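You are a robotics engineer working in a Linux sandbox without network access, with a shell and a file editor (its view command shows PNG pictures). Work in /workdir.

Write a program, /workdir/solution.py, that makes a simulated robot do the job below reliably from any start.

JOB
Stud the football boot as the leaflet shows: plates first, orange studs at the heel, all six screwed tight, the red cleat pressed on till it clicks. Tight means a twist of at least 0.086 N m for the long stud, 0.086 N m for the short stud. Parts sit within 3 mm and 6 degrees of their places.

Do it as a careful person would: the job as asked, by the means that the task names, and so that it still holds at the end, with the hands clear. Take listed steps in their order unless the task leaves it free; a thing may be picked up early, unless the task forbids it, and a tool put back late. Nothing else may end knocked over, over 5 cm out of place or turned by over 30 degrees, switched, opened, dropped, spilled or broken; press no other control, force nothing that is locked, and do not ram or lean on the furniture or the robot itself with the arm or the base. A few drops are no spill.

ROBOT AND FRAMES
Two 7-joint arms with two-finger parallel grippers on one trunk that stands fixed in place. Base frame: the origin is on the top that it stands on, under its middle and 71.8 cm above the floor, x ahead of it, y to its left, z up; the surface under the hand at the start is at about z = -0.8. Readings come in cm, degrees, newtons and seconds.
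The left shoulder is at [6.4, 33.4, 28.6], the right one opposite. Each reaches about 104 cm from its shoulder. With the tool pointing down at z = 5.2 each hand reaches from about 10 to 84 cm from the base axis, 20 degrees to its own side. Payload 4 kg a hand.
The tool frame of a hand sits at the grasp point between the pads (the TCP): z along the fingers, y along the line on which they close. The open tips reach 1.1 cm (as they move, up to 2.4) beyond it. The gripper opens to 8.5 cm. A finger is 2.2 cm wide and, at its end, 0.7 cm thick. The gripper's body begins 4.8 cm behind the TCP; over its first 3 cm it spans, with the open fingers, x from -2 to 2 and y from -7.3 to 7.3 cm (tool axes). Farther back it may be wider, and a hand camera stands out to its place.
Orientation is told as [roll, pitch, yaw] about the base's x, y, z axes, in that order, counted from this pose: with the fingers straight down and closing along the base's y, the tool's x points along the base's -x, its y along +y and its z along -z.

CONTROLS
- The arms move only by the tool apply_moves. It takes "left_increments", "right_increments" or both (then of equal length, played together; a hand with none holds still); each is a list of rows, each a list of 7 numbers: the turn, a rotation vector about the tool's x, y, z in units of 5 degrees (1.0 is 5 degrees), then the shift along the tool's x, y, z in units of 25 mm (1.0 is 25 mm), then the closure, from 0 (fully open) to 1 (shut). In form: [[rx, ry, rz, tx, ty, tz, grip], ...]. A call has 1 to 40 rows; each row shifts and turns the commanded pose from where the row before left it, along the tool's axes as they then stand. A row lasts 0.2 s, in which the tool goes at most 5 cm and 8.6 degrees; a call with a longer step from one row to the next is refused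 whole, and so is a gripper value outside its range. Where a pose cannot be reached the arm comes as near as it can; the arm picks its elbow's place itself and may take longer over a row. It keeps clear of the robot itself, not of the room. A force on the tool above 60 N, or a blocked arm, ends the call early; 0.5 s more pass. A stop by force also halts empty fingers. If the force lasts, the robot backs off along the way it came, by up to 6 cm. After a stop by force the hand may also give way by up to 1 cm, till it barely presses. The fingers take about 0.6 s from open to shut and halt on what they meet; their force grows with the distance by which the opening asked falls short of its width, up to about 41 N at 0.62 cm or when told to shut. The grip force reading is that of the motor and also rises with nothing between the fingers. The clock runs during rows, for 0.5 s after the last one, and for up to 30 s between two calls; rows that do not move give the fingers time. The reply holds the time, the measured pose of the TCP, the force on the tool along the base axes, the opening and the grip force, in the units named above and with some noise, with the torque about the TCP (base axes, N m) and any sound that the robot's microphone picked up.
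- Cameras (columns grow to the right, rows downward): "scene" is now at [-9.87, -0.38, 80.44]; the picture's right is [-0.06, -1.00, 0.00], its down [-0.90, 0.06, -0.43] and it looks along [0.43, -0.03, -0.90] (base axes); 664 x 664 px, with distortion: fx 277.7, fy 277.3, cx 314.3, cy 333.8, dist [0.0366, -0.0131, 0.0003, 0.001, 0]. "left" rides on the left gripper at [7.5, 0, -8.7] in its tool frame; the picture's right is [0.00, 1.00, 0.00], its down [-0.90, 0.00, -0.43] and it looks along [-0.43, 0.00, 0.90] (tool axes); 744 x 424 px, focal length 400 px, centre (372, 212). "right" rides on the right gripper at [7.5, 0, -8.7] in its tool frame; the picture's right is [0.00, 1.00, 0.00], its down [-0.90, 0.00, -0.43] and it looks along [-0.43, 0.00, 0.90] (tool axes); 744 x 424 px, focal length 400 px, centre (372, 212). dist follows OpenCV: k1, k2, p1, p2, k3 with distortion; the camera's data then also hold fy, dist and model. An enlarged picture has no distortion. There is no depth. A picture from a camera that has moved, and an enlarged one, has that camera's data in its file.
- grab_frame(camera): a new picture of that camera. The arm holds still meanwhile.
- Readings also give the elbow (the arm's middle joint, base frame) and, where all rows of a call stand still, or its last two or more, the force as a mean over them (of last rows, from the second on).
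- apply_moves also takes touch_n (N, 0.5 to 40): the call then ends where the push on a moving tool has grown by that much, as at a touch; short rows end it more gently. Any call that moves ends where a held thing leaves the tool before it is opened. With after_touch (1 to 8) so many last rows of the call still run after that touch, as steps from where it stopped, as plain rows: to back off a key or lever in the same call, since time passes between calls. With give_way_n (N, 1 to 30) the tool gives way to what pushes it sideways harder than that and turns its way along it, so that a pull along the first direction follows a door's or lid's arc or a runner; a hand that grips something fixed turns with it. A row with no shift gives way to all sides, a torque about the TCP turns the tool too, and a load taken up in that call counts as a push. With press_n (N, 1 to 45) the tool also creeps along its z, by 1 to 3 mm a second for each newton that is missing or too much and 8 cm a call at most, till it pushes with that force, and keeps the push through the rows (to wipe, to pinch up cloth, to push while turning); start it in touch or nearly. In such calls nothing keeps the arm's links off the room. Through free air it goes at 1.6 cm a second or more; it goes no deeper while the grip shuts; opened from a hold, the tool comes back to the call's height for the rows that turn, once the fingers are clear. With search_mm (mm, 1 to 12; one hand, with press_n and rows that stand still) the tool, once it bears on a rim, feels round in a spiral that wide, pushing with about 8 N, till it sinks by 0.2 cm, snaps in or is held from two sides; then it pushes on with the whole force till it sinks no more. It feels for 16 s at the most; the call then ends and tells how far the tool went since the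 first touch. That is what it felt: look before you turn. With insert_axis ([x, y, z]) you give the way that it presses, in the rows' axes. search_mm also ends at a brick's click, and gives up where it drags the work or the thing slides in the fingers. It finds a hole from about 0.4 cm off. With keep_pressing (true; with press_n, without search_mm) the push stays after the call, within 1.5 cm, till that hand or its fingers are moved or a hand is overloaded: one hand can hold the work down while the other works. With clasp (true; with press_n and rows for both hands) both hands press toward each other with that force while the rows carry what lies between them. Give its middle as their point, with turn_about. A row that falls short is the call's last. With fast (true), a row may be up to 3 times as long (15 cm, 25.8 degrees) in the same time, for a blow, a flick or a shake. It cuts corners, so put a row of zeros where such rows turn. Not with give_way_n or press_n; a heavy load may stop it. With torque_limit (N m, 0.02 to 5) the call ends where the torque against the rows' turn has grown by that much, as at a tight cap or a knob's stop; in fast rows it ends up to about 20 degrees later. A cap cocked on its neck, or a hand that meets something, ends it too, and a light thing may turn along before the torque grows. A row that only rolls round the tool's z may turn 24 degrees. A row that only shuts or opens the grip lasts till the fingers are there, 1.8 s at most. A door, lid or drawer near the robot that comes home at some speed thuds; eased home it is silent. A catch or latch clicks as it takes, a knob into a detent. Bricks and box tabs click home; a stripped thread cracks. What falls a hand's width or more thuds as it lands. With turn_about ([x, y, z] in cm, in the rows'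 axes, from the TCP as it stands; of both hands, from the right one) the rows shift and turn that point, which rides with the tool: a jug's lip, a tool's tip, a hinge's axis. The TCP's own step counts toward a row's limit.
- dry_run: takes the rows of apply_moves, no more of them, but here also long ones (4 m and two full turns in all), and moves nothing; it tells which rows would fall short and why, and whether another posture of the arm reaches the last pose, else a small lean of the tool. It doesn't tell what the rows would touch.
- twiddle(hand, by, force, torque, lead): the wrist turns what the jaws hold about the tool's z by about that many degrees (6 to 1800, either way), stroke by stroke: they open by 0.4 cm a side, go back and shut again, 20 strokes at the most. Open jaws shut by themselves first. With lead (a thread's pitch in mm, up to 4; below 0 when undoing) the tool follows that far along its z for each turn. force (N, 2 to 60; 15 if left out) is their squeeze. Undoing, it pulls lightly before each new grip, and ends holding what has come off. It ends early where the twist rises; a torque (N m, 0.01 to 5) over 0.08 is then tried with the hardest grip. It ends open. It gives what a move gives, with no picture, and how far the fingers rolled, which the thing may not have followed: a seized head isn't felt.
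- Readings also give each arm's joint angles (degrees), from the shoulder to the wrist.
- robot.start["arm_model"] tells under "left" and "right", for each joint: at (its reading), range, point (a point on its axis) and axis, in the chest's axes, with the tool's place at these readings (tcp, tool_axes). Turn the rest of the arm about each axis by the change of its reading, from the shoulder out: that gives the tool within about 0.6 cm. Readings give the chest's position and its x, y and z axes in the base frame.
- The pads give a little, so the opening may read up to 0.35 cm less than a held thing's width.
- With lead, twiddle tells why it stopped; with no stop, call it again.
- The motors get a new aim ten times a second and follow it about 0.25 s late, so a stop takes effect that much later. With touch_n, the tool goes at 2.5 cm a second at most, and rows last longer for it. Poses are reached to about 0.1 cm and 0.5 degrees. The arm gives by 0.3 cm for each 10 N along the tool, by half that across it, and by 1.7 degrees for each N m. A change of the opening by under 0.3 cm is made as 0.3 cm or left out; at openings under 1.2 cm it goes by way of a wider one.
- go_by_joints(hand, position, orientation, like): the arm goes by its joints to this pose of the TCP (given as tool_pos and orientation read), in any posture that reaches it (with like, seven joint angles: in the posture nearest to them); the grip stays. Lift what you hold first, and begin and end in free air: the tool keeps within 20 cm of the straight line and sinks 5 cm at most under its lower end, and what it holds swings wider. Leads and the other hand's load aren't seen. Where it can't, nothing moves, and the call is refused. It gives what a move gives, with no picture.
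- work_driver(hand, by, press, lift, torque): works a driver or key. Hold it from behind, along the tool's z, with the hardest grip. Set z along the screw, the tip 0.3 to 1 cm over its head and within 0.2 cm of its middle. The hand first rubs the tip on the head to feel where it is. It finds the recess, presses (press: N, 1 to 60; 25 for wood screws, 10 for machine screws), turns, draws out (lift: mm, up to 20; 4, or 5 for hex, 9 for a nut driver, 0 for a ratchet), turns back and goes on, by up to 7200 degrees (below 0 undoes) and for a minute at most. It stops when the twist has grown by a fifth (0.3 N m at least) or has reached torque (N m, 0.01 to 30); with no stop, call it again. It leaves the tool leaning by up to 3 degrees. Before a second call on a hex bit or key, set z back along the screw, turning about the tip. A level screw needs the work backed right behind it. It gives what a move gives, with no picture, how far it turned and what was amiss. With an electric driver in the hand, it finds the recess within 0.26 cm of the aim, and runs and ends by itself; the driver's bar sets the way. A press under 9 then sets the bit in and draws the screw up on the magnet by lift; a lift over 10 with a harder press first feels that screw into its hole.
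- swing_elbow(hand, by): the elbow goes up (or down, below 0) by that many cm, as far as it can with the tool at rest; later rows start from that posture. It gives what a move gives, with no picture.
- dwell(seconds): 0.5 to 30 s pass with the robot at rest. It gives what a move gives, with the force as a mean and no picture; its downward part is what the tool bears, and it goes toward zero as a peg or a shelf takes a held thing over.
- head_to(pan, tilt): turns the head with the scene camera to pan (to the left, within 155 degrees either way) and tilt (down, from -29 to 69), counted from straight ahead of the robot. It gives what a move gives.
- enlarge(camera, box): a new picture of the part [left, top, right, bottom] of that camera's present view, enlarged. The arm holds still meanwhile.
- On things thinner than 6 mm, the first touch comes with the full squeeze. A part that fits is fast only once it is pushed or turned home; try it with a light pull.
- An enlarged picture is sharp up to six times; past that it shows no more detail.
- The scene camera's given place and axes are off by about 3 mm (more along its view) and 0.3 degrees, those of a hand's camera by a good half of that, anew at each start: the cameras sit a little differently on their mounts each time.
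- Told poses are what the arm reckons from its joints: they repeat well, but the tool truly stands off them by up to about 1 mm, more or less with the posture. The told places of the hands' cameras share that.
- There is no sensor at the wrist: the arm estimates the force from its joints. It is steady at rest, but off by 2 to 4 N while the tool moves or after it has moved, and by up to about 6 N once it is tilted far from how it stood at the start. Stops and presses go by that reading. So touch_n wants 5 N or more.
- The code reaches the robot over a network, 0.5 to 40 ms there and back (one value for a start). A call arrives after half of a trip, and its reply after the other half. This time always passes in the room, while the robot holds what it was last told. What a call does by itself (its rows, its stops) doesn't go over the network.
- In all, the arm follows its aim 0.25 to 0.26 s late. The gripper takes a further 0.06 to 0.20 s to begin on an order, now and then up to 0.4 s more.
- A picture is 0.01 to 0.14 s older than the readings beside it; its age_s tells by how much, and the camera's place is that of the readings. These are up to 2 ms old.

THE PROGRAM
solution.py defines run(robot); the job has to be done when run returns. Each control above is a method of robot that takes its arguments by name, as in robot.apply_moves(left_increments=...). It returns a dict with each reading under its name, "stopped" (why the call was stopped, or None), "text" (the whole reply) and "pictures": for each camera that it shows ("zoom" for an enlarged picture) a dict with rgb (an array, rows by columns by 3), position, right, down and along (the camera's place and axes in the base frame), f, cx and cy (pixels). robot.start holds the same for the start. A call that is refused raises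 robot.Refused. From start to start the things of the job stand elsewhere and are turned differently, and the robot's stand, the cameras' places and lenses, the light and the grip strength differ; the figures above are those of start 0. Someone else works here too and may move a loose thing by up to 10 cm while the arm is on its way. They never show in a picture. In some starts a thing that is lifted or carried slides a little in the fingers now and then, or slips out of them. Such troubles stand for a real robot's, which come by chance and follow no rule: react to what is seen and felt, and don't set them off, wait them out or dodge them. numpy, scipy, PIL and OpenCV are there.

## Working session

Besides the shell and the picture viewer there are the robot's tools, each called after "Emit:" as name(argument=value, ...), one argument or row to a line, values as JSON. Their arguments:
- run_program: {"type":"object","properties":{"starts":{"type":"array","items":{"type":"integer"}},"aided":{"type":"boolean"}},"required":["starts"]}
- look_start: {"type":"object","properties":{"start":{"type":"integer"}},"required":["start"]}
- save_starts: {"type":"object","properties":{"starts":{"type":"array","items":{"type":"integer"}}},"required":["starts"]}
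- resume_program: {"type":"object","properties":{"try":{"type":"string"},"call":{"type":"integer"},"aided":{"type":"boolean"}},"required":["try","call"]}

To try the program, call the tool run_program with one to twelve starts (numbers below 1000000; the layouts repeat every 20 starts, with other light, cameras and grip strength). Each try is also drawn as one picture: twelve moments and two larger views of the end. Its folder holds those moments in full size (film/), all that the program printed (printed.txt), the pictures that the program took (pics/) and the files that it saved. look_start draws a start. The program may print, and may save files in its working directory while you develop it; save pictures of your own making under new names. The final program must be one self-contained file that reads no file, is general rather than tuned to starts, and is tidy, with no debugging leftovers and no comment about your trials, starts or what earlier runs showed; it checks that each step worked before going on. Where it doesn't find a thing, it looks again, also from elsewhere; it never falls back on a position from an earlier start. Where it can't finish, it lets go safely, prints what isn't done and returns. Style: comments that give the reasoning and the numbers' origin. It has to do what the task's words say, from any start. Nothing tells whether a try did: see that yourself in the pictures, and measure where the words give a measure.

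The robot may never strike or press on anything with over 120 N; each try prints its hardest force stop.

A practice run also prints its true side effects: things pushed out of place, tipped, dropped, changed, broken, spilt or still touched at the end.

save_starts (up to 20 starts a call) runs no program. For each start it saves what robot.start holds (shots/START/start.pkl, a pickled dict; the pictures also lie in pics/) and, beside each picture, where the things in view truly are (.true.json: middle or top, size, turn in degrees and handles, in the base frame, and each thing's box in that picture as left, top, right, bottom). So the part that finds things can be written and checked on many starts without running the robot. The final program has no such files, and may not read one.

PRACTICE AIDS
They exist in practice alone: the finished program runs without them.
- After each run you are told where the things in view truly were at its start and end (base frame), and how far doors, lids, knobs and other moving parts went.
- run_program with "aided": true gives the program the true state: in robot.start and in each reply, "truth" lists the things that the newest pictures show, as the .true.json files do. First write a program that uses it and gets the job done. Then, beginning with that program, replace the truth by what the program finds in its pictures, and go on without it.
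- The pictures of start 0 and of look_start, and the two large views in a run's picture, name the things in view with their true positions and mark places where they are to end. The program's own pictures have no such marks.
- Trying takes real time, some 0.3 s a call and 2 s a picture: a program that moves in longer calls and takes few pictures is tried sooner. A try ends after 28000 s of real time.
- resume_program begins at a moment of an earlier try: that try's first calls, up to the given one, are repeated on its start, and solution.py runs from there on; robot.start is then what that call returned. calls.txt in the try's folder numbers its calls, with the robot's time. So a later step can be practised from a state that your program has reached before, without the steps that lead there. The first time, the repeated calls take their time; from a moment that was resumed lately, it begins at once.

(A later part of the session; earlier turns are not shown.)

```bash
cd /workdir && cat src/c_hand.py src/d_things.py
```

```text
# ---------------------------------------------------------------- a hand

WIDE_OPEN = 8.5
TIP = 2.45      # the finger tips touch this far beyond the TCP at openings under 3 cm
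CRUISE = 33.0   # at this TCP height the tips clear the leaflet, the tallest thing at 26.5 cm
CAMERA = np.array([7.5, 0, -8.7])


def finger_solids(opening):
    """Pads, their backing and the linkage in the tool's frame, as the cameras show them."""
    h = opening / 2
    pad = np.vstack([box([-x, x], [h, h + 0.7], [z])
                     for x, z in ((0.8, TIP), (1.02, TIP - 0.1), (1.1, TIP - 0.3), (1.1, -1.2))])
    backing = box([-1.1, 1.1], [h, h + 1.4], [1.3, -1.2])
    linkage = np.vstack([box([-1.9, 1.9], [h, h + 2.7], [-1.2]), box([-2, 2], [0, 7], [-6.3, -8.2])])
    return [solid * [1, side, 1] for solid in (pad, backing, linkage) for side in (-1, 1)]


@functools.lru_cache(maxsize=None)
def hand_points(opening):
    """Points all over the hand, up to the wrist; the bulky pieces are taken 0.5 cm larger."""
    pieces = finger_solids(opening) + [
        lathe([(4.2, -7.5), (4.2, -13)], 12), lathe([(5.2, -13), (6.5, -37)], 12),
        box([-5.7, 0], [-2.5, 2.5], [-8.4, -13]),       # the camera's clamp
        box([0, 11], [-3, 3], [-7.5, -12]),             # the camera
        box([0, 8.7], [-5, 5], [-13.3, -17.5])]         # the arm's own camera housing
    return np.vstack([surface_points(solid, spacing)
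                      for solid, spacing in zip(pieces, [0.6] * 2 + [1.0] * 2 + [2.5] * 7)])


class Hand:
    """An arm with its gripper and camera.

    p and R are the measured pose; aim_p and aim_R the commanded one, from which rows go on.
    """

    def __init__(self, robot, name):
        self.robot, self.name = robot, name
        self.chain = Chain(robot.start["arm_model"][name], np.array(robot.start["chest position"]))
        self.foot = at_height(self.chain.points[0], 0)
        self.mount, self.white = np.zeros(6), np.ones(3)
        self.sole = None        # the sole's height as this arm reckons it
        self.clicked = False
        self.read(robot.start)
        self.aim_p, self.aim_R, self.opening = self.p, self.R, WIDE_OPEN

    def read(self, reply):
        def reading(key):
            return np.array(reply[f"{self.name}_{key}"], float)

        self.p, self.q = reading("tool_pos"), reading("joint angles")
        self.R = Rotation.from_euler("xyz", reading("orientation"), True).as_matrix() @ FINGERS_DOWN
        self.gap, self.squeeze = float(reading("finger_gap")), float(reading("gripper_force"))
        self.force = reading("force")
        self.clicked |= bool(re.search("heard.*(snap|click)", reply["text"]))

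    def call(self, control, **arguments):
        """Use one of the robot's controls. Tells why it stopped early, if it did."""
        try:
            reply = control(**arguments)
        except self.robot.Refused:
            self.aim_p, self.aim_R = self.p, self.R
            raise
        self.read(reply)
        if reply["stopped"]:
            self.aim_p, self.aim_R = self.p, self.R
        return reply["stopped"]

    def bearing(self, p):
        return heading_of(p - self.foot)

    def easy_yaw(self, p, near=None):
        """The yaw at p with the last joint in mid-range, or the nearest to it of near and its opposite."""
        middle = self.bearing(p) + 180
        return middle if near is None else middle + wrap(near - middle, 180)

    def reach(self, p):
        return np.linalg.norm((p - self.foot)[:2])

    def play(self, poses, **options):
        """Go through (place, axes, opening) poses, one to a row.

        The arm takes a row's shift in whole tenths of a millimetre; what is left over goes into the next row.
        """
        for first in range(0, len(poses), 40):
            rows = []
            for p, R, opening in poses[first:first + 40]:
                turning, shift = np.round(turn_between(self.aim_R, R), 1), np.round((p - self.aim_p) @ self.aim_R, 2)
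                rows.append(np.r_[turning / 5, shift / 2.5, np.clip(1 - opening / WIDE_OPEN, 0, 1)].tolist())
                self.aim_p, self.aim_R = self.aim_p + self.aim_R @ shift, self.aim_R @ turn_by(turning)
                self.opening = opening
            stopped = self.call(self.robot.apply_moves, **{self.name + "_increments": rows}, **options)
            if stopped:
                return stopped
        return None

    def move(self, p, R=None, step=3.0, opening=None, **options):
        """Go along a straight line. 8 degrees a row stay under the limit of 8.6.

        Something leaving the fingers stops the call but not the move; their opening tells of it.
        """
        R, opening = self.aim_R if R is None else R, self.opening if opening is None else opening
        for _ in range(2):
            whole = turn_between(self.aim_R, R)
            count = int(max(np.linalg.norm(p - self.aim_p) / step, np.linalg.norm(whole) / 8)) + 1
            stopped = self.play([(self.aim_p + (p - self.aim_p) * s, self.aim_R @ turn_by(whole * s), opening)
                                 for s in np.r_[np.arange(1, count + 1) / count, 1]], **options)
            if not stopped or "left the tool" not in stopped:
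                break
        return stopped

    def rise(self, by, step=3.0):
        self.move(self.aim_p + by * UP, step=step)

    def settle(self, p, R):
        """Come down to a pose exactly.

        The joints' friction leaves a miss of a millimetre or so, half of it by chance and half by the way
        that the tool last went. So its mean is taken out over some steps that all go down.
        """
        offset = np.zeros(3)
        for height, gain in ((1.1, 0.7), (0.75, 0.4), (0.45, 0.3), (0.2, 0.25), (0, 0)):
            self.move(p + height * UP + offset, R, step=1.0)
            offset += gain * np.clip(p + height * UP - self.p, -0.5, 0.5)

    def trim(self):
        """Draw the reckoned aim toward the measured pose, so that no error adds up over the job.

        Up to 0.25 cm and 0.7 degrees may be mere friction, and count for less.
        """
        miss, askew = self.p - self.aim_p, turn_between(self.aim_R, self.R)
        self.aim_p = self.aim_p + miss * (0.3 if np.linalg.norm(miss) < 0.25 else 1)
        self.aim_R = self.aim_R @ turn_by(askew * (0.3 if np.linalg.norm(askew) < 0.7 else 1))

    def set_jaws(self, opening):
        self.move(self.aim_p, opening=opening)

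    def holds(self, width):
        return abs(self.gap - width) < 0.3

    def feel(self, depth, step=0.05):
        """Go down by up to depth cm (up, below 0); True if something stops the tool on the way.

        The force reading lags, so only slow rows end gently. It also jumps by some newtons when
        the joints turn round, so a stop counts as a touch only when a second push gets no farther.
        """
        goal, R, left = self.aim_p - depth * UP, self.aim_R, np.inf
        for force in (5, 5, 6, 7, 7, 8):
            stopped = self.move(goal, R, step, touch_n=force)
            if not stopped:
                return False
            if "row's line" in stopped:
                self.aim_p, self.aim_R = at_height(goal, self.p[2]), R
            before, left, step = left, (self.p[2] - goal[2]) * np.sign(depth), 0.05
            if before - left < 0.04:
                break
        return True

    def is_caught(self):
        """Whether the held part resists a gentle push along the closing line, as it does on its post."""
        here = self.aim_p
        return any(self.move(here + way * self.aim_R[:, 1], step=0.05, touch_n=6) for way in (0.45, -0.45, 0))

    def press(self, force):
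        """Push straight down with that force, then ease off."""
        self.play([(self.aim_p, self.aim_R, self.opening)] * 10, press_n=force, insert_axis=(-self.aim_R[2]).tolist())
        self.aim_p, self.aim_R = self.p, self.R

    def route(self, start, p, R, goal):
        """The poses that an even run of the joints to goal would pass, but without its sag."""
        ends = [(place - tcp, turn_between(tool, axes)) for place, axes, (tcp, tool, _, _)
                in ((start, self.aim_R, self.chain.forward(self.q)), (p, R, self.chain.forward(goal)))]

        def pose(s):
            tcp, tool, _, _ = self.chain.forward(self.q + s * (goal - self.q))
            shift, turning = np.average(ends, 0, (1 - s, s))
            return at_height(tcp + shift, start[2] + s * (p[2] - start[2])), tool @ turn_by(turning), self.opening

        tenths = [pose(s) for s in np.linspace(0, 1, 11)]
        rows = 10 * max(max(np.linalg.norm(b[0] - a[0]) / 4, np.linalg.norm(turn_between(a[1], b[1])) / 7.5)
                        for a, b in zip(tenths, tenths[1:]))
        # Where a joint has to go faster than 9 degrees a row, the arm helps out by swinging its elbow.
        count = int(max(rows, np.abs(goal - self.q).max() / 9)) + 1
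        return [pose(s) for s in np.r_[np.arange(1, count + 1) / count, 1]]

    def by_joints(self, p, R, goal):
        """Change the arm's posture; the tool may sink by 5 cm on the way, so it goes higher first."""
        self.rise(max(CRUISE + 5 - self.aim_p[2], 0))
        p = at_height(p, max(p[2], CRUISE + 5))
        angles = Rotation.from_matrix(R @ FINGERS_DOWN).as_euler("xyz", True)
        with contextlib.suppress(self.robot.Refused):
            if not self.call(self.robot.go_by_joints, hand=self.name, position=p.tolist(),
                             orientation=angles.tolist(), like=goal.tolist()):
                self.aim_p, self.aim_R = p, R

    def raise_elbow(self):
        """Rolling the tool makes the elbow creep sideways; swing it back to the top."""
        joints = self.chain.forward(self.q)[2]
        if abs((joints[3] - self.foot) @ level(self.bearing(joints[5]) + 90)) > 6:
            with contextlib.suppress(self.robot.Refused):
                self.call(self.robot.swing_elbow, hand=self.name, by=15)

    def travel(self, p, R, goal):
        """Rise to the height of p, then go across to it through free air, into the posture goal."""
        if goal is None:
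            raise Trouble(f"the {self.name} hand cannot reach {np.round(p, 1)}")
        stuck = False
        for _ in range(3):
            if p[2] - self.aim_p[2] > 0.5:
                self.rise(p[2] - self.aim_p[2])
            self.raise_elbow()
            if stuck or abs(goal[2] - self.q[2]) > 80 or goal[5] * self.q[5] < 0:
                self.by_joints(p, R, goal)
            stopped = self.play(self.route(self.aim_p, p, R, goal))
            if np.linalg.norm(self.p - p) < 1 and np.linalg.norm(turn_between(self.R, R)) < 3:
                return self.trim()
            self.aim_p, self.aim_R, stuck = self.p, self.R, not stopped
        raise Trouble(f"the {self.name} hand did not get to {np.round(p, 1)}")

    def park(self):
        """Wait at the arm's own side, clear of the other arm and of the head camera's view."""
        side = np.sign(self.foot[1])
        place = self.foot + 42 * level(45 * side) + 38 * UP
        if np.linalg.norm(self.aim_p - place) > 1:
            R = down(self.easy_yaw(place))
            self.travel(place, R, self.chain.posture(place, R))

    def look(self, at=None, across=None):
        """A picture from the hand's camera, enlarged to show `across` cm around the point `at`."""
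        if at is None:
            picture = self.robot.grab_frame(camera=self.name)["pictures"][self.name]
        else:
            # The camera's place, axes, focal length and picture size are those of the robot's data.
            x, y, z = self.R.T @ (at - self.p) - CAMERA
            depth = 0.903 * z - 0.43 * x
            middle = 400 * np.array([y, -0.903 * x - 0.43 * z]) / depth + [372, 212]
            half = np.array([372, 212]) * np.clip(400 * across / depth / 424, 1 / 6, 0.95)
            middle = np.clip(middle, half, [744, 424] - half)
            window = np.round(np.r_[middle - half, middle + half]).astype(int).tolist()
            picture = self.robot.enlarge(camera=self.name, box=window)["pictures"]["zoom"]
        view = View(picture, self.mount, self.white)
        # Wide open, the fingers draw back by 1.3 cm.
        back = 1.3 * (self.gap / WIDE_OPEN) ** 3 * self.R[:, 2]
        view.paint(view.free, placed(finger_solids(self.gap), self.R, self.p - back), 0, 0.1 * view.scale(self.p))
        return view


def looking_at(point, yaw, z):
    """Pose at height z from which the camera, 25.5 degrees off the fingers, has the point in its middle."""
    R = down(yaw)
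    eye = point + (z - CAMERA[2] - point[2]) * (UP - 0.477 * level(yaw))
    return eye - R @ CAMERA, R


# ---------------------------------------------------------------- the things, measured in cm

def slab(outline, bottom, top):
    """Corners of a flat solid from the (x, half width) pairs of its outline."""
    return np.array([[x, side * y, z] for x, y in outline for side in (-1, 1) for z in (bottom, top)])


def placed(solids, R, t):
    return [solid @ R.T + t for solid in solids]


# The boot's frame has its origin on the sole at the cleat's peg, and x toward the toe.
SOLE_HEIGHT = 14.93
SEAT = 0.12     # plates and cleat sit this much above the bare sole
POST_HEIGHT = 1.1
PEG_HEIGHT = 0.6
PLATE_THICKNESS = 0.3
PITCH = 0.08    # of the studs' M5 thread
THREAD = 0.5    # a stud slips over its post till it is this far above the plate; the rest is thread
BEAD = 0.15     # the cleat slips over its peg till it is this far above the sole; the rest needs a push
RIB_HEIGHT = 1.1
SOLE = Shape([
    slab([(-10.54, 1.19), (-9.84, 2.48), (-9.4, 2.73), (-7.3, 3.07), (-1.72, 2.48), (0, 1)], -0.05, 0),
    slab([(-3, 1), (-1.72, 2.48), (3.13, 3.88), (6.15, 3.86), (11.1, 3.06), (12.72, 1.27)], -0.05, 0),
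    slab([(-11.2, 0.5), (-10.5, 1.9), (-9, 2.8), (-6, 3), (0, 2.95)], -1.1, -0.5),
    slab([(-1, 2.8), (5, 4.35), (8, 4.55), (10.5, 4.1), (12.5, 2.8), (13.7, 0.9)], -1.1, -0.5),
], spacing=0.4)
POST = lathe([(0.25, 0), (0.25, POST_HEIGHT - 0.1), (0.15, POST_HEIGHT)], 16)
PEG = lathe([(0.4, PEG_HEIGHT - 0.14), (0.4, PEG_HEIGHT - 0.09), (0.3, PEG_HEIGHT)], 16)
# Under the sole: the upper, the stand's column and its base.
BOOT_BODY = [np.vstack([slab([(-11.2, 1.5), (-9, 3), (5, 4.5), (10.5, 4.3), (13.7, 1.8)], -3.5, -0.1),
                        slab([(-10, 2.5), (0, 2.5)], -9, -8)]),
             box([-8.8, -3.2], [-2.8, 2.8], [-SOLE_HEIGHT, -8]),
             box([-9, 11], [-6, 6], [-SOLE_HEIGHT, 1.2 - SOLE_HEIGHT])]
# An A3 sheet that leans back by 29 degrees; the origin is the middle of its foot.
LEAFLET = Shape([[[x, y, z] for x, z in ((0, 0), (14.8, 26.4), (14.9, 26.3)) for y in (-21, 21)]],
                spacing=1.0)
LEAFLET_PRINT = np.array([[x, y, z] for x, z in ((1.1, 2), (14.8, 26.4)) for y in (-21, 21)])
LEAFLET_BODY = np.vstack([LEAFLET.corners, box([19.3], [-21, 21], [0])])
BLOCK_HEIGHT = 1.2      # the plates lie ready on blocks on their board
BLOCK = box([-0.85, 0.85], [-1.65, 1.65], [-BLOCK_HEIGHT, -0.05])       # in the frame of the plate on it
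BOARD_HEIGHT = 0.8
STUD_BOARD = Shape([box([-10, 10], [-9.5, 9.5], [0, BOARD_HEIGHT])], spacing=0.6)
PLATE_BOARD = Shape([box([-10, 10], [-7.5, 7.5], [0, BOARD_HEIGHT])], spacing=0.6)


# Spun by `spin` from closing along a part's y, the jaws find it `width` wide between the heights in `band`.
Grip = collections.namedtuple("Grip", "spin width band")


class Kind:
    """A sort of part. Its frame has the origin under its middle.

    colour picks its pixels, see View.coloured; the limits lie halfway between the parts'
    colours and those of wood and table.
    """

    # A stud falls over from about 45 degrees; let go within 30, it comes to stand. It can also lie.
    rights_itself, rests = 30, (0, 90, -90)

    def __init__(self, name, colour, shape, *grips):
        self.name, self.colour, self.shape, self.grips = name, colour, shape, grips
        self.height = shape.corners[:, 2].max()
        self.radius = np.linalg.norm(shape.corners[:, :2], axis=1).max()


class Plate(Kind):
    """A plate with holes at y = +-half and a rib between them; it belongs at x on the sole."""

    rights_itself, rests = 70, (0,)

    def __init__(self, name, colour, x, half):
        self.x, self.half = x, half
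        solids = [box([-1.3, 1.3], [-half - 1, half + 1], [0, PLATE_THICKNESS]),
                  box([-1.3, 1.3], [-0.37, 0.37], [PLATE_THICKNESS, RIB_HEIGHT])]
        holes = [(np.array([0, y, z]), 0.33, up) for y in (-half, half) for z, up in ((0, -1), (PLATE_THICKNESS, 1))]
        super().__init__(name, colour, Shape(solids, holes),
                         Grip(0, 0.8, (PLATE_THICKNESS, RIB_HEIGHT)), Grip(90, 2.6, (0, RIB_HEIGHT)))


class Stud(Kind):
    """A coloured hexagon with rounded corners under a bare metal cone."""

    def __init__(self, name, colour, collar, height):
        ring = [min(0.9, 0.83 / np.cos(np.radians(wrap(a, 60)))) * level(a)
                for corner in range(30, 360, 60) for a in (corner - 8, corner, corner + 8)]
        solids = [np.vstack([ring, ring + collar * UP]), lathe([(0.8, collar), (0.53, height)])]
        shape = Shape(solids, [(np.zeros(3), 0.3, -1)], spacing=0.1)
        super().__init__(name, colour, shape, Grip(0, 1.7, (0, collar)))


GREEN = Plate("green plate", lambda u, v, grey: (u < -0.22) & (v > 0) & (v < -1.1 * u), 10.0, 2.1)
BLUE = Plate("blue plate", lambda u, v, grey: (u < -0.1) & (v < -0.15), 4.4, 2.7)
BLACK = Plate("black plate", lambda u, v, grey: (abs(u) < 0.09) & (abs(v) < 0.13) & (grey < 135), -7.6, 1.95)
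CLEAT = Kind("red cleat", lambda u, v, grey: (u > np.minimum(0.6, 0.95 - grey / 250)) & (v > -0.03) & (v < 0.7 * u - 0.05),
             Shape([lathe([(1.1, 0), (1.1, 0.85), (0.55, 1.6)], 32)], [(np.zeros(3), 0.42, -1)]),
             Grip(0, 2.2, (0, 0.85)))
LONG = Stud("long stud", lambda u, v, grey: (v > 0.5) & (u > 0.2 + 0.14 * v) & (u < 0.45 + 0.3 * v), 1.2, 2.0)
SHORT = Stud("short stud", lambda u, v, grey: (v > 0.38 + u) & (u > 0) & (u < 0.17 + 0.15 * v), 0.84, 1.5)
```

```bash
cd /workdir && cat src/e_parts.py src/f_scene.py
```

```text
# ---------------------------------------------------------------- finding parts in pictures

class Part:
    """A part of some kind with its axes R and its origin t."""

    def __init__(self, kind, R, t):
        self.kind, self.R, self.t = kind, R, t
        self.middle = t + R[:, 2] * kind.height / 2
        self.tilt = float(np.degrees(np.arccos(np.clip(R[2, 2], -1, 1))))
        self.solids = placed(kind.shape.solids, R, t)

    def moved(self, R, t):
        return Part(self.kind, R @ self.R, R @ self.t + t)

    def turned(self, rotation):
        """The part turned about its middle by a rotation in its own axes."""
        R = self.R @ rotation
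        return Part(self.kind, R, self.middle - R[:, 2] * self.kind.height / 2)

    def shifted(self, by):
        return Part(self.kind, self.R, self.t + by)

    def mask(self, view):
        """Where the view should show the part's colour."""
        mask = np.zeros_like(view.free)
        if not isinstance(self.kind, Stud):
            return view.paint(mask, self.solids) & view.free
        view.paint(mask, self.solids[:1])
        if (view.eye - self.middle) @ self.R[:, 2] > 0:
            view.paint(mask, self.solids[1:], 0)
        return mask & view.free


def centroid(mask):
    moments = cv2.moments(mask, True)
    return np.array([moments["m10"], moments["m01"]]) / max(moments["m00"], 1)


def overlap(a, b):
    return cv2.countNonZero(a & b) / max(cv2.countNonZero(a | b), 1)


def patches(view, kind, z):
    """Masks of the patches of the kind's colour that, lying at height z, are about its size.

    The clearest comes first. A standing stud shows only a thin ring of colour, which may fall
    into pieces, so a patch is a disc with much more of the colour than the ring around it.
    """
    mask = view.coloured(kind.colour)
    radius = 1.3 * kind.radius * view.scale(view.on_level(np.array(mask.shape[::-1]) / 2, z))
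    away = np.hypot(*np.mgrid[-int(2 * radius):int(2 * radius) + 1, -int(2 * radius):int(2 * radius) + 1]) / radius
    kernel = np.where(away < 1, 1 - 0.3 * away ** 2, -1.0 * (away < 2)) / (np.pi * radius ** 2)
    worth = cv2.filter2D(mask.astype(np.float32), -1, kernel, borderType=cv2.BORDER_CONSTANT)
    while worth.max() > 0.03:
        peak = cv2.minMaxLoc(worth)[3]
        cv2.circle(worth, peak, int(1.5 * radius), 0, -1)
        yield mask & cv2.circle(np.zeros_like(mask), peak, int(radius), 1, -1)


def fit_part(views, guess, spread, reaches, axes=np.eye(3)):
    """Fit a part to the views. spread: three shifts along axes, three turns about its own axes.

    Gives the part and the least share of its edges that a view bears out.
    """
    def pose(x):
        R = guess.R @ turn_by([x[3], x[4], 0]) @ turn_by(x[5] * UP)
        return R, guess.middle + axes @ x[:3] - R[:, 2] * guess.kind.height / 2

    def locate(x, view):
        R, t = pose(x)
        return view.R.T @ R, view.R.T @ (t - view.eye)

    # A hexagon repeats after 60 degrees, so one of two starts is within 15 degrees of it.
    fits = [fit_edges([(view, guess.kind.shape, locate) for view in views], [0] * 5 + [spin], spread, reaches)
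            for spin in ((0, 30) if isinstance(guess.kind, Stud) else (0,))]
    x, shares = max(fits, key=lambda fit: np.nan_to_num(fit[1]).sum())
    return Part(guess.kind, *pose(x)), np.nan_to_num(shares).min()


def fit_held(view, guess, tool):
    """Fit a part that is held between the fingers.

    One picture tells the direction to the part well but its distance poorly. So the part is taken
    to be at the height at which it was gripped, unless that puts it over 1.6 mm aside;
    then it has slid down in the fingers, or been pushed up.
    """
    axes = turn(UP, heading_of(tool[:, 0]))

    def fitted(slide):
        shifts = [0.02, 0.03, 0.2] if slide else [0.08, 0.03, 0.01]
        spread = shifts + [FIXED, FIXED, 20 if isinstance(guess.kind, Stud) else FIXED]
        part, share = fit_part([view], guess.shifted(slide * UP), spread, [0.2, 0.12, 0.07, 0.07], axes)
        aside = (part.t - guess.t) @ axes[:, 0]
        worth = share + 0.5 * overlap(part.mask(view), seen) - 0.15 * ((slide != 0) + (aside / 0.16) ** 2)
        # Along the pads, the guess and the picture are each good to half a millimetre.
        return part.shifted(-np.clip(aside / 2, -0.05, 0.05) * axes[:, 0]), worth

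    seen = view.coloured(guess.kind.colour) & view.paint(np.zeros_like(view.free), guess.solids, 1, view.scale(guess.t))
    return max(map(fitted, (0, 0.3, -0.3, -0.6, -0.9)), key=lambda fit: fit[1])[0]


def colour_share(view, part):
    """How much of what should have the part's colour does have it."""
    mask = part.mask(view)
    return cv2.countNonZero(mask & view.coloured(part.kind.colour)) / max(cv2.countNonZero(mask), 1)


def stray_edges(view, part):
    """Length (cm) of the clear edges on the part's coloured faces that its shape does not explain."""
    R, t = view.R.T @ part.R, view.R.T @ (part.t - view.eye)
    scale, shape = view.scale(part.t), part.kind.shape
    rest = part.mask(view)
    for pixel in view.pixels(shape.points[shape.edges(-R.T @ t)] @ R.T + t):
        cv2.circle(rest, np.round(pixel).astype(int).tolist(), int(0.16 * scale), 0, -1)
    return cv2.countNonZero(cv2.Canny(view.smooth.astype(np.uint8), 35, 70) & rest) / scale


def plate_places(view, kind, places, least=0.5):
    """Those of the places around which at least that share of the view has the plate's colour."""
    size = int(1.8 * view.scale(places.mean(0)))
    share = cv2.blur(view.coloured(kind.colour).astype(np.float32), (size, size))
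    pixels = view.project(places)
    return places[view.shows(pixels) & (view.sample(share, pixels) > least)]


@functools.lru_cache(maxsize=None)
def plate_lies(kind):
    """The plate flat, leaning on something either way, on its edge and upside down: (axes, shape) of each."""
    lies = [turn_by(angles) for angles in ([0, 0, 0], [20, 0, 0], [0, 35, 0], [0, 90, 0], [165, 0, 0])]
    return [(R, Shape([(solid - kind.height / 2 * UP) @ R.T for solid in kind.shape.solids])) for R in lies]


def measure_plate(views, kind, near):
    """The plate near that point as two views show it, however it lies, or None."""
    places = [plate_places(view, kind, grid(near, 3.6, 0.2), 0.2) for view in views]
    if min(map(len, places)) == 0:
        return None

    def fitted(lie):
        R, shape = lie
        found = [search_edges(view, shape, spots, range(-180, 180, 5), 0.2) for view, spots in zip(views, places)]
        middle = meeting_point(views, [view.project(x[:3]) for view, x in zip(views, found)])
        flat = Part(kind, np.eye(3), middle - kind.height / 2 * UP)
        return [fit_part(views, flat.turned(turn(UP, x[3]) @ R), [1, 1, 1, 12, 12, 12], [0.5, 0.4, 0.3, 0.2, 0.1, 0.07])
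                for x in found]

    def worth(fit):
        part, share = fit
        return share + np.mean([colour_share(view, part) - 0.03 * stray_edges(view, part) for view in views])

    fits = [fit for lie in plate_lies(kind) for fit in fitted(lie)]
    note(sorted([(round(worth((p, s)), 2), round(p.tilt)) for p, s in fits])[::-1][:7])  #DEV
    return finish(views, max(fits, key=worth)[0])


def measure_round(views, kind, near):
    """The stud or cleat near that point as two views show it, however it lies, or None."""
    masks = [min(patches(view, kind, near[2]), default=None,
                 key=lambda mask: np.linalg.norm(centroid(mask) - view.project(near))) for view in views]
    if any(mask is None for mask in masks):
        return None
    seen = [centroid(mask) for mask in masks]
    standing = Part(kind, np.eye(3), meeting_point(views, seen) - UP * kind.height / 2)
    guesses = []
    for tilt in range(0, 181, 15):
        for heading in np.linspace(0, 360, int(20 * np.sin(np.radians(tilt))) + 1, endpoint=False):
            part = standing.turned(turn(level(heading), tilt))
            pixels = [view.project(part.middle) + at - centroid(part.mask(view)) for view, at in zip(views, seen)]
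            guesses.append(part.shifted(meeting_point(views, pixels) - part.middle))

    def match(part):
        return np.mean([overlap(part.mask(view), mask) for view, mask in zip(views, masks)])

    # The outlines alone leave some poses in doubt: fit standing, upside down and the best others.
    chosen = [guesses[0], guesses[-1]]
    for part in sorted(guesses, key=match, reverse=True):
        if len(chosen) < 7 and all(part.R[:, 2] @ other.R[:, 2] < 0.9 for other in chosen):
            chosen.append(part)
    def fitted(part):
        return fit_part(views, part, [0.5, 0.5, 0.5, 15, 15, 30], [0.25, 0.2, 0.15, 0.1, 0.07])

    def worth(fit):
        part, share = fit
        return share + match(part) - 0.05 * sum(stray_edges(view, part) for view in views) + 0.1 * (part.tilt < 8)

    # Turned over about its collar, a part keeps most of its outline: try the best two that way as well.
    fits = sorted(map(fitted, chosen), key=worth)
    fits += [fitted(part.turned(FINGERS_DOWN).shifted(part.R[:, 2] * (kind.grips[0].band[1] - kind.height)))
             for part, _ in fits[-2:]]
    note(sorted([(round(worth((p, s)), 2), round(p.tilt)) for p, s in fits])[::-1][:4])  #DEV
    return finish(views, max(fits, key=worth)[0])


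def finish(views, part):
    """Fit finely, taking a nearly upright part to stand flat. None if the views show something else."""
    lean = 5.0
    if part.tilt < 8:
        part, lean = part.turned(part.R.T @ turn(UP, heading_of(part.R[:, 0]))), FIXED
    part, share = fit_part(views, part, [0.3, 0.3, 0.3, lean, lean, 20], [0.15, 0.1, 0.07, 0.07])
    note(part.kind.name, part.middle, part.tilt, share, min(colour_share(view, part) for view in views))  #DEV
    return part if share > 0.2 and min(colour_share(view, part) for view in views) > 0.3 else None


# ---------------------------------------------------------------- the table and what is on it

WORK_MIDDLE, WORK_SPAN = np.array([32.0, 0, 0]), (24, 50)   # what the hands can reach, either way
ARCH = np.array([-3.8, 0, 0])   # a stretch of the sole that stays bare


class Site:
    """The place of one part in the boot's frame.

    filled: the part is there; fast: it has been screwed tight or has clicked; done: it has passed all checks.
    """

    def __init__(self, name, kind, at, plate=None):
        self.name, self.kind, self.at, self.plate = name, kind, np.array(at, float), plate
        self.tries = 0
        self.clear()

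    def clear(self):
        self.filled = self.fast = self.done = False
        self.turned = 0.0

    @property
    def to_go(self):
        """How far a stud should still be above its seat, by the degrees that it has been turned."""
        return max(THREAD - self.turned * PITCH / 360, 0) if self.plate else 0

    @property
    def part(self):
        return Part(self.kind, np.eye(3), self.at + self.to_go * UP)


def leaflet_sites():
    """The leaflet's steps in its order: the plates, the cleat, the long studs, the short ones."""
    sites = [Site(plate.name, plate, (plate.x, 0, SEAT)) for plate in (GREEN, BLUE, BLACK)]
    sites.append(Site(CLEAT.name, CLEAT, (0, 0, SEAT)))
    for stud, plate in ((LONG, BLACK), (SHORT, BLUE), (SHORT, GREEN)):
        sites += [Site(f"{which} {stud.name} on the {plate.name}", stud,
                       (plate.x, side * plate.half, SEAT + PLATE_THICKNESS), plate)
                  for which, side in (("first", -1), ("second", 1))]
    return sites


class Scene:
    """Where the boot, the leaflet, the two boards and the loose parts were last seen."""

    def __init__(self, robot):
        self.robot, self.sites = robot, leaflet_sites()
        self.table = -0.5       # near the robot's own stand, until a finger has felt the sole
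        self.places = {}        # shape: x, y, z, heading
        self.loose = []         # (kind, spot) of the patches of colour that may be parts
        self.false = []         # (kind, spot) of those that were something else when seen from near
        self.plates = {}        # kind: the plate as last measured
        self.blocks = {}        # kind: the block on which that plate lay
        self.awkward = []       # a place for each time that a part could not be got
        self.mount, self.white, self.head, self.views = np.zeros(6), None, None, []

    @property
    def boot(self):
        return self.places[SOLE]

    def pose(self, shape):
        return turn(UP, self.places[shape][3]), self.places[shape][:3]

    def on_boot(self, points):
        R, t = self.pose(SOLE)
        return points @ R.T + t

    def fitted(self):
        return [site.part for site in self.sites if site.filled]

    def pins(self):
        """As much of the posts and the peg as is still bare."""
        pins = [PEG] + [POST + [site.at[0], site.at[1], 0] for site in self.sites if site.plate]
        for part in self.fitted():
            if isinstance(part.kind, Plate):
                foot = [-np.inf, -np.inf, SEAT + PLATE_THICKNESS]
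                pins = [np.maximum(pin, foot) if abs(pin[0, 0] - part.t[0]) < 1 else pin for pin in pins]
            else:
                pins = [pin for pin in pins if np.linalg.norm(pin[0] - part.t) > 1.5]
        return pins

    def set_sole(self, z):
        change = z - SOLE_HEIGHT - self.table
        self.table += change
        self.places = {shape: x + [0, 0, change, 0] for shape, x in self.places.items()}

    def white_in(self, view):
        """The colour in which the view shows the white sole."""
        pixels = view.project(self.on_boot(box(np.arange(-5, 3.0), [-1, 1], [0])))
        return np.median(view.sample(view.smooth, pixels), axis=0)

    def turn_head(self, pan, tilt):
        self.robot.head_to(pan=pan, tilt=tilt)
        self.head = View(self.robot.grab_frame(camera="scene")["pictures"]["scene"])

    def look(self, at, across):
        middle, half = self.head.project(at), across / 2 * self.head.scale(at)
        middle = np.clip(middle, half, len(self.head.free) - half)
        window = np.round(np.r_[middle - half, middle + half]).astype(int).tolist()
        picture = self.robot.enlarge(camera="scene", box=window)["pictures"]["zoom"]
        return View(picture, self.mount, np.ones(3) if self.white is None else self.white)

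    def find(self, view, shape, headings, step=0.7):
        """Look for a large thing where it last was, then everywhere. Tells whether it was found."""
        z = self.table + (SOLE_HEIGHT if shape is SOLE else 0)
        searches = [(grid(at_height(WORK_MIDDLE, z), WORK_SPAN, step), headings)]
        if shape in self.places:
            last = self.places[shape]
            searches.insert(0, (grid(last, 2 * step, step), last[3] + np.array([-3, 0, 3])))
        best, most = None, 0
        for places, angles in searches:
            x, share = locate_upright(view, shape, places, angles, step)
            if share > most:
                best, most = x, share
            # The sole's outline is modelled more roughly than the straight edges of the others.
            if most > (0.5 if shape is SOLE else 0.68):
                break
        note("find", len(shape.points), best, most)  #DEV
        if most > 0.4:
            self.places[shape] = best
        return most > 0.4

    def survey(self):
        """Look over the table with the head; the arms must be out of the way."""
        large = {SOLE: range(0, 360, 4), LEAFLET: range(-60, 61, 2),
                 STUD_BOARD: range(0, 180, 3), PLATE_BOARD: range(0, 180, 3)}
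        for pan, tilt in ((0, 62), (-20, 52), (20, 68)):
            if pan or self.head is None:
                self.turn_head(pan, tilt)
            view = self.look(WORK_MIDDLE + [4, 0, 0], 118)
            for shape in list(large):
                if self.find(view, shape, large[shape]):
                    del large[shape]
                    view.paint(view.free, placed(shape.solids, *self.pose(shape)), 0, 2)
            if not large:
                break
        if SOLE in large:
            raise Trouble("the boot is not to be seen")
        if self.white is None:
            self.white = self.white_in(view)
        self.views = [self.look(WORK_MIDDLE + [0, y, 0], 58) for y in (-23, 23)]
        self.loose = []
        for view in self.views:
            self.spot_parts(view)

    def spot_parts(self, view):
        """Add what may be loose parts. The leaflet's drawings, the blue boot and fitted parts are none."""
        boot = self.pose(SOLE)
        covered = view.paint(np.zeros_like(view.free), placed(BOOT_BODY[:1], *boot))
        if LEAFLET in self.places:
            view.paint(covered, placed([LEAFLET_PRINT], *self.pose(LEAFLET)))
        view.paint(covered, placed(SOLE.solids, *boot), 0)
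        for part in self.fitted():
            view.paint(covered, placed(part.solids, *boot), 1, 0.5 * view.scale(boot[1]))
        view.free &= 1 - covered
        for kind in dict.fromkeys(site.kind for site in self.sites if not site.filled):
            pixels = [centroid(mask) for mask in patches(view, kind, self.table)]
            if kind is BLACK:
                pixels = self.dark_plates(view)
            for spot in (spot for pixel in pixels for spot in self.spots_at(view, pixel, kind)):
                known = [at for other, at in self.loose + self.false if other is kind]
                if (np.abs(spot - WORK_MIDDLE)[:2] < np.add(WORK_SPAN, 8)).all() \
                        and all(np.linalg.norm(spot - at) > 1.5 * kind.radius for at in known):
                    self.loose.append((kind, spot))

    def dark_plates(self, view):
        """The table's glare has the black plate's colour too, so that one is told by its outline."""
        rows, columns = view.free.shape
        middle = view.on_level([columns / 2, rows / 2], self.table + 1.5)
        places = plate_places(view, BLACK, grid(middle, 30, 0.25))
        for kind, spot in self.false:
            if kind is BLACK:
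                places = places[np.linalg.norm(places - view.on_level(view.project(spot), middle[2]), axis=1) > 4]
        if len(places) == 0:
            return []
        return [view.project(search_edges(view, BLACK.shape, places, range(0, 180, 6), 0.25)[:3] + 0.4 * UP)]

    def spots_at(self, view, pixel, kind):
        """Where a part seen at that pixel may have its middle: on the sole, on a board or on the table."""
        for shape in (SOLE, STUD_BOARD, PLATE_BOARD):
            if shape in self.places:
                R, t = self.pose(shape)
                top = shape.corners[:, 2].max()
                lift = BLOCK_HEIGHT if shape is PLATE_BOARD and isinstance(kind, Plate) else 0.5 * (shape is SOLE)
                spot = view.on_level(pixel, t[2] + top + lift + 0.5)
                outside = distance(shape.planes, at_height((spot - t) @ R, top)[None])[0]
                if outside < (0.8 if shape is SOLE else 0.01):
                    yield spot
                if outside < 0.01:
                    return
        yield view.on_level(pixel, self.table + 0.7)

    def likely_spots(self, kind):
        """The spots that may be parts of that kind: those nearest to their board first, the awkward ones last."""
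        home = self.places.get(PLATE_BOARD if isinstance(kind, Plate) else STUD_BOARD, self.boot)[:3]

        def order(spot):
            return sum(np.linalg.norm(spot - at) < 2 for at in self.awkward) * 20 + np.linalg.norm(spot - home)

        return sorted((spot for other, spot in self.loose if other is kind), key=order)

    def single_out(self, spot, part):
        """Take a measured part off the list of things in the way.

        The head's camera is off by some millimetres, but by the same for the part as for its
        surroundings: shifting those along tells how much room there truly is beside it.
        """
        body = [planes_of(np.vstack([solid + z * UP for solid in part.solids for z in (-2, 2)]))]
        self.loose = [(kind, at) for kind, at in self.loose if at is not spot and distance(body, at[None])[0] > 0.6]
        if isinstance(part.kind, Plate):
            self.plates[part.kind] = part
            if part.tilt < 1 and abs(part.t[2] - self.table - BOARD_HEIGHT - BLOCK_HEIGHT) < 0.3:
                self.blocks.setdefault(part.kind, BLOCK @ part.R.T + part.t)
        view = max(self.views, key=lambda view: cv2.countNonZero(part.mask(view)))
        seen = view.coloured(part.kind.colour) & view.paint(np.zeros_like(view.free), part.solids, 1, view.scale(spot))
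        expected = part.mask(view)
        if part.kind is BLACK or not 0.4 < cv2.countNonZero(seen) / (cv2.countNonZero(expected) + 1) < 1.6:
            return
        shift = view.on_level(centroid(expected), part.middle[2]) - view.on_level(centroid(seen), part.middle[2])
        note("head shift", shift)  #DEV
        self.places = {shape: x if shape is SOLE else x + np.r_[shift, 0] for shape, x in self.places.items()}
        self.loose = [(kind, at + shift) for kind, at in self.loose]

    def loose_solids(self, kind, spot):
        """The room that a loose part takes up. A plate that has not been measured may be turned any way."""
        if kind in self.plates and np.linalg.norm((self.plates[kind].middle - spot)[:2]) < 1.5:
            return self.plates[kind].solids
        return [lathe([(kind.radius + 0.2, -0.5), (kind.radius + 0.2, kind.height - 0.3)], 8) + spot]

    def sight_boot(self, view, lift=0.0, doubt=FIXED):
        """The boot's place as a near view shows it, taking it to be higher by lift, give or take doubt; and the share."""
        parts = [solid for site in self.sites if site.done for solid in site.part.solids]
        whole = Shape(SOLE.solids[:2] + self.pins() + parts, spacing=0.15)
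        x = search_edges(view, whole, grid(self.boot, 1.5, 0.15) + lift * UP, self.boot[3] + np.arange(-4, 5), 0.15)
        x, shares = fit_edges([(view, whole, upright)], x, [0.3, 0.3, doubt, 1], [0.2, 0.15, 0.1, 0.08])
        return x, np.nan_to_num(shares[0])

    def pin_boot(self, view, sole):
        """Fix the boot's place from near, given the sole's height. Tells whether that worked.

        The fitted parts have some play and the sole's edge is rounded, so the bare posts have the last word.
        """
        self.set_sole(sole)
        (x, share), pins = self.sight_boot(view), self.pins()
        rough = x  #DEV
        if pins:
            x, _ = fit_edges([(view, Shape(pins, spacing=0.08), upright)], x, [0.04, 0.04, FIXED, 0.1], [0.08, 0.06])
        note("pin", x, x - self.boot, x - rough, share)  #DEV
        if share > 0.45:
            self.places[SOLE] = x
        return share > 0.45

    def obstacles(self):
        return Obstacles(self)
```

```bash
cd /workdir && cat src/g_plan.py src/h_spanner.py
```

```text
# ---------------------------------------------------------------- planning grasps

# The head's pole with its foot, and the feet of the arms.
ROBOT_BODY = [box([-8, 8], [-5, 5], [0, 16]), box([-14, 3], [-4, 4], [0, 90])] \
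    + [lathe([(6.5, 0), (6.5, 36)], 8) + [6.4, y, 0] for y in (-33.4, 33.4)]
FOREARM = 7.0   # its radius, with some room


class Obstacles:
    """What a hand has to keep clear of. It may come close to the floors, on which the parts lie."""

    def __init__(self, scene):
        self.table = scene.table
        boards = [placed([shape.solids[0] * [1.01, 1.01, 1]], *scene.pose(shape))[0]
                  for shape in (STUD_BOARD, PLATE_BOARD) if shape in scene.places]
        boot = placed(BOOT_BODY + [solid for part in scene.fitted() for solid in part.solids]
                      + [bounds(pin) for pin in scene.pins()], *scene.pose(SOLE))
        things = [bounds(solid) if len(solid) > 40 else solid for solid in boot]
        if LEAFLET in scene.places:
            things += placed([LEAFLET_BODY], *scene.pose(LEAFLET))
        parts = [solid for kind, spot in scene.loose for solid in scene.loose_solids(kind, spot)]
        self.floors, self.large, parts = ([planes_of(solid) for solid in solids] for solids in
                                          (boards + list(scene.blocks.values()), things + ROBOT_BODY, parts))
        self.things = self.large + parts

    def room(self, p, R, opening, lifts=(0,)):
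        """The hand's least distance from the floors and from the things, at the pose and above it."""
        points = hand_points(opening) @ R.T + p
        floor = min([points[:, 2].min() - self.table] + [distance([planes], points).min() for planes in self.floors])
        room = np.inf
        for lift in lifts:
            if min(floor + 0.1, room) > 0:
                room = min(room, distance(self.things, points + lift * UP).min())
        return floor, room

    def posture(self, hand, p, R):
        """The posture for a pose, if the arm can come straight down to it with its forearm clear."""
        q = hand.chain.posture(p, R)
        if hand.chain.lifted(q, p, R, CRUISE) is None:
            return None
        joints = hand.chain.forward(q)[2]
        return q if distance(self.things, np.linspace(joints[3], joints[5], 10)).min() > FOREARM else None

    def in_sight(self, spot, eye):
        line = spot + np.outer(np.arange(3, 30, 0.5), unit(eye - spot))
        return distance(self.large, line).min() > 1.2


def bounds(solid):
    return box(*zip(solid.min(0), solid.max(0)))


WAY_DOWN = (0, 2, 4, 7, 10, 14, 19)     # heights at which a hand's way down to a pose is checked
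# Leaning so that the camera goes low, the hand meets the table at 47 degrees; the other way at 69.
LEAN_LIMITS = (-40, 60)


class Hold:
    """A way to hold a part: the tool's pose in its frame, before any spin about the part's axis.

    The fingers lean by `lean` about the closing line, and the band that they press lies `offset`
    beside the pads' middle. In a direct hold, which puts the part on the boot, their tips end
    0.1 cm above the band's foot. In any other they reach `depth` past its middle, and the part is
    set down first, turned to `rest`: 0 for standing, or +-90 for lying where the hand cannot
    lean far enough to stand it up.
    """

    def __init__(self, kind, grip, lean, offset, depth=None):
        self.grip, self.lean, self.direct = grip, lean, depth is None
        self.R = turn(UP, grip.spin) @ leaning(lean)
        self.t = np.mean(grip.band) * UP + self.R @ [offset, 0, (depth or 0) - TIP]
        fingers = np.vstack(placed(finger_solids(grip.width), self.R, self.t))
        if self.direct:
            self.t[2] += grip.band[0] + 0.1 - fingers[:, 2].min()
            self.worth = 20 - abs(lean) / 10 - grip.spin / 90
            return
        band = box(np.linspace(-0.33, 0.33, 5), [0], np.linspace(*grip.band, 9)) @ turn(UP, -grip.spin)
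        x, _, z = ((band - self.t) @ self.R).T
        # The pads' faces end 0.08 cm short of the tips, in corners rounded by 0.32; 0.07 are left for errors.
        inside = np.hypot(np.maximum(abs(x) - 0.78, 0), np.maximum(z - TIP + 0.4, 0)) < 0.25
        covered = inside.mean() * np.ptp(grip.band)
        self.worth = -np.inf
        for rest in kind.rests if covered > 0.25 else ():
            set_lean = np.clip(wrap(lean - rest), *LEAN_LIMITS)
            tipping = abs(wrap(lean - rest - set_lean)) / kind.rights_itself
            up = (leaning(set_lean) @ self.R.T)[2]
            drop = max((kind.shape.corners @ up).min() - (fingers @ up).min() + 0.04, 0)
            worth = ((0 if rest else 8) + 8 * min(covered, 0.55) - 5 * tipping - 5 * drop
                     - abs(set_lean) / 60 - abs(offset))
            if tipping <= 1 and drop < 0.45 and worth > self.worth:
                self.worth, self.rest, self.set_lean, self.drop = worth, rest, set_lean, drop


@functools.lru_cache(maxsize=None)
def holds_of(kind):
    """The usable holds, best first. A leaning pad holds with its lower corner."""
    holds = [Hold(kind, grip, lean, np.clip(lean / 40, -0.5, 0.5))
             for grip in kind.grips for lean in range(-30, 31, 10)]
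    holds += [Hold(kind, grip, lean, offset, depth) for grip in kind.grips for lean in range(-180, 180, 10)
              for offset in (0, -0.4, 0.4, -0.7, 0.7) for depth in (0.65, 0.45, 0.3, 0.15)]
    return sorted((hold for hold in holds if hold.worth > -np.inf), key=lambda hold: -hold.worth)


class Grasp:
    """A hold on a part as it lies, spun about the part's axis, with the jaws `play` wider than the part.

    release is the tool's pose for putting the part down again, at first where it lay.
    """

    def __init__(self, part, hold, spin, play):
        self.part, self.hold, self.hand = part, hold, None
        self.width, self.opening = hold.grip.width, hold.grip.width + play
        frame = part.R
        if not isinstance(part.kind, Plate):
            # Count the spin from a level closing line, which meets a lying stud's flats squarely.
            y = unit(np.cross(UP, frame[:, 2])) if 1 < part.tilt < 179 else frame[:, 1]
            frame = np.c_[np.cross(y, frame[:, 2]), y, frame[:, 2]]
        self.frame = frame @ turn(UP, spin)
        self.release = self.p, self.R = part.t + self.frame @ hold.t, self.frame @ hold.R


def plan_grasp(obstacles, part, hands, liking=lambda hand, grasp: 0):
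    """The best grasp that one of the hands (the first preferred) can get at, or None."""
    best, most = None, -np.inf
    spins = (0, 180) if isinstance(part.kind, Plate) else range(0, 360, 15)
    postures = {}
    for hold in holds_of(part.kind):
        if hold.worth <= most:
            break
        for spin, play in itertools.product(spins, (1.0, 0.55)):
            grasp = Grasp(part, hold, spin, play)
            lean = np.degrees(np.arccos(np.clip(-grasp.R[2, 2], -1, 1)))
            worth = hold.worth - lean / 60 - 2 * abs(grasp.R[2, 1]) - 3 * (1 - play)
            if lean > 62 or abs(grasp.R[2, 1]) > 0.6 or worth <= most:
                continue
            floor, room = obstacles.room(grasp.p, grasp.R, grasp.opening, WAY_DOWN)
            if floor < (-0.1 if hold.direct and part.tilt < 1 else 0) or room < 0.1:
                continue
            worth -= 15 * max(0.08 - floor, 0) + max(2 - room, 0) + 8 * max(0.5 - room, 0)
            # The farther hand has to work close by the other arm.
            for hand, mark in zip(hands, (0, 6)):
                if worth - mark <= most:
                    continue
                key = hand.name, hold.grip, hold.lean, spin
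                if key not in postures:
                    postures[key] = obstacles.posture(hand, grasp.p, grasp.R)
                if postures[key] is not None:
                    total = worth - mark - strain(hand, postures[key]) + liking(hand, grasp)
                    if total > most:
                        best, most, grasp.hand, grasp.worth = grasp, total, hand, total
    return best


def strain(hand, q):
    """A mark against postures near the joints' limits, or with the elbow or wrist turned aside."""
    return max(12 - hand.chain.slack(q), 0) / 4 + abs(q[2]) / 30 + abs(q[4]) / 150 + abs(q[6]) / 400


def plan_set_down(scene, obstacles, grasp, hands):
    """The tool's pose that sets the held part down where it can be taken better, or None.

    The places on offer are the stud board and, as second choice, the bare table along the boot.
    """
    hand, hold, kind = grasp.hand, grasp.hold, grasp.part.kind
    spots = scene.on_boot(box([-6, -2, 2, 6], [-13, 13], [-SOLE_HEIGHT]))
    if STUD_BOARD in scene.places:
        spots = np.vstack([spots, *placed([grid(STUD_BOARD.corners.max(0) * UP, 6, 3)], *scene.pose(STUD_BOARD))])
    space = np.minimum(distance(obstacles.things, spots + UP), 6)
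    options = []
    for spot, free in zip(spots, space):
        for heading in range(0, 360, 20) if free > kind.radius + 1.2 else ():
            R = turn(UP, heading) @ leaning(hold.set_lean)
            part = Part(kind, R @ hold.R.T, np.zeros(3))
            lowest = min(np.vstack(part.solids), key=lambda corner: corner[2])
            p = spot + part.R @ hold.t - at_height(part.middle, lowest[2] - hold.drop)
            floor, room = obstacles.room(p, R, grasp.width + 1.5, WAY_DOWN)
            q = obstacles.posture(hand, p, R) if floor > -0.05 and room > 0.7 else None
            if q is not None:
                resting = Part(kind, turn(UP, heading) @ leaning(hold.lean - hold.rest) @ hold.R.T, np.zeros(3))
                resting = resting.shifted(spot - at_height(resting.middle, np.vstack(resting.solids)[:, 2].min()))
                worth = min(room, 3) + min(free, 4) / 2 - strain(hand, q) + 3 * (spot[2] - scene.table)
                options.append((worth, p, R, resting))
    best, most = None, -np.inf
    options.sort(key=lambda option: -option[0])
    for worth, p, R, resting in options[:30:5] if hold.rest else options[:3]:
        then = plan_grasp(obstacles, resting, sorted(hands, key=lambda hand: hand.reach(resting.t)))
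        if then and worth + then.worth > most:
            best, most = (p, R), worth + then.worth
    return best


# ---------------------------------------------------------------- screwing

class Spanner:
    """A hand at work on a stud that stands on its post.

    While the collar stands higher than the plate's rib, the wrist makes long strokes above the
    rib; after that, short ones beside it. The torque reading is too coarse to tell 0.086 N m,
    so the jaws serve as a slipping clutch. Squeezing with 19 N they are forced apart by the
    collar's corners at 0.15 N m, with 41 N at 0.37; so at 26 N that takes about 0.2 N m, well
    over what is asked and well under what the thread bears. It shows in their opening, unless
    the boot, which stands loose, walks under that twist instead.
    """

    LOOSE = 2.35        # the collar measures 1.8 cm over its corners
    SQUEEZE = 26.0
    FORCED = 0.065      # the opening reads in steps of up to 0.05 cm; from flats to corners it grows by 0.14
    WALKED = 0.3        # the arm gives this far to 20 N, more than it takes to slide the boot
    ASIDE = 0.3         # beside the rib, the pads' middle stays this far outside the post

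    def __init__(self, hand, scene, site):
        self.hand, self.site = hand, site
        _, self.width, (_, self.collar) = site.kind.grips[0]
        self.post = scene.on_boot(site.at)
        outward = self.post - scene.on_boot(site.at * [1, 0, 1])
        self.beside = hand.easy_yaw(self.post, heading_of(outward))
        self.outward = np.sign(level(self.beside) @ outward)
        self.middle = self.yaw = hand.easy_yaw(self.post)
        self.tips, self.aside, self.shut = 3.0, 0.0, self.width - 0.45
        # How far the open fingers can swing before a pad's corner comes within 0.2 cm of the rib.
        corner = np.array([1.1 - self.ASIDE, self.LOOSE / 2 + 0.7])
        share = (site.plate.half - 0.4 - 0.2) / np.linalg.norm(corner)
        self.swing = 67.5 if share > 1 else np.degrees(np.arcsin(share) - np.arctan2(*corner))

    def pose(self, yaw, tips):
        return self.post + self.aside * self.outward * level(yaw) + (tips + TIP) * UP, down(yaw)

    def roll(self, by, lead=0.0):
        """Turn about the post; rows that do not shift may turn faster."""
        count = int(abs(by) / (7.9 if self.aside else 11.3)) + 1
        poses = [(*self.pose(self.yaw + angle, self.tips + lead * angle / 360), self.hand.opening)
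                 for angle in by * np.r_[np.arange(1, count + 1) / count, 1]]
        self.yaw, self.tips = self.yaw + by, self.tips + lead * by / 360
        if self.hand.play(poses):
            raise Trouble(f"turning the {self.site.name} was stopped")

    def shift(self, tips, aside):
        self.tips, self.aside = tips, aside
        self.hand.move(*self.pose(self.yaw, tips), step=0.4)

    def set_jaws(self, opening):
        self.hand.move(*self.pose(self.yaw, self.tips), opening=opening)

    def take_hold(self):
        """Go back with open jaws and grip anew. Gives the degrees that this stroke may turn."""
        hand, to_go = self.hand, self.site.to_go
        over_rib = RIB_HEIGHT - PLATE_THICKNESS + 0.06 + min(to_go, 0.05)
        # With less than 0.28 cm of the collar between them, the tips slip off.
        if to_go + self.collar - over_rib > 0.28:
            self.shift(over_rib, 0.0)
            middle, swing = self.middle, 135
        else:
            if not self.aside:
                self.roll(self.beside - self.yaw)
            self.shift(to_go + 0.2, self.ASIDE)
            middle, swing = self.beside, self.swing
        self.roll(middle + swing - self.yaw)
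        hand.trim()
        self.set_jaws(self.shut)
        if not hand.holds(self.width):
            raise Trouble(f"the {self.site.name} is not between the fingers")
        return 2 * swing

    def is_forced(self, gaps, forced):
        return gaps[-1] - min(gaps) > forced and gaps[-1] > self.width

    def drift(self):
        """How far the stud holds the hand off its aim."""
        return at_height(self.hand.p - self.hand.aim_p, 0)

    def stroke(self, forced):
        """One stroke, which ends early if the opening grows by `forced` or the boot begins to walk.

        Gives the openings read, and whether the boot walked.
        """
        hand, site = self.hand, self.site
        span = self.take_hold()
        # From two thirds of a turn before the seat on, read the opening every 11 degrees.
        near = forced < self.FORCED or (site.to_go / PITCH - 2 / 3) * 360 < span
        steps, gaps, walked = round(span / 11.3) if near else 1, [hand.gap], False
        while len(gaps) <= steps and not self.is_forced(gaps, forced) and not walked:
            site.turned += span / steps
            self.roll(-span / steps, PITCH * (site.to_go > 0))
            gaps.append(hand.gap)
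            walked = np.linalg.norm(self.drift()) > self.WALKED
        note("stroke", round(site.turned), gaps, hand.squeeze, hand.p - self.pose(self.yaw, self.tips)[0], hand.force, hand.robot.near(self.post + UP))  #DEV
        if np.linalg.norm(self.drift()) > self.WALKED / 2:
            self.post = self.post + 0.7 * self.drift()
        # The squeeze grows by 41 N over 0.62 cm.
        self.shut -= 0.5 * (self.SQUEEZE - hand.squeeze) * 0.62 / 41
        self.set_jaws(self.LOOSE)
        return gaps, walked

    def tighten(self):
        site, whole = self.site, 360 * THREAD / PITCH
        forced, walks = self.FORCED, 0
        try:
            while site.turned < 1.6 * whole:
                gaps, walked = self.stroke(forced)
                # The seat comes within 100 degrees of the thread's length.
                walks += walked and site.turned > whole - 100
                if self.is_forced(gaps, forced) or walked and walks > 1 and site.turned > whole + 100:
                    return
                # Jaws that slid from the corners onto the flats begin the next stroke already a little parted.
                forced = self.FORCED / 2 if np.ptp(gaps) > self.FORCED else self.FORCED
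            raise Trouble(f"the {site.name} turns without getting tight")
        finally:
            self.hand.set_jaws(self.LOOSE)
            self.hand.rise(3)
```

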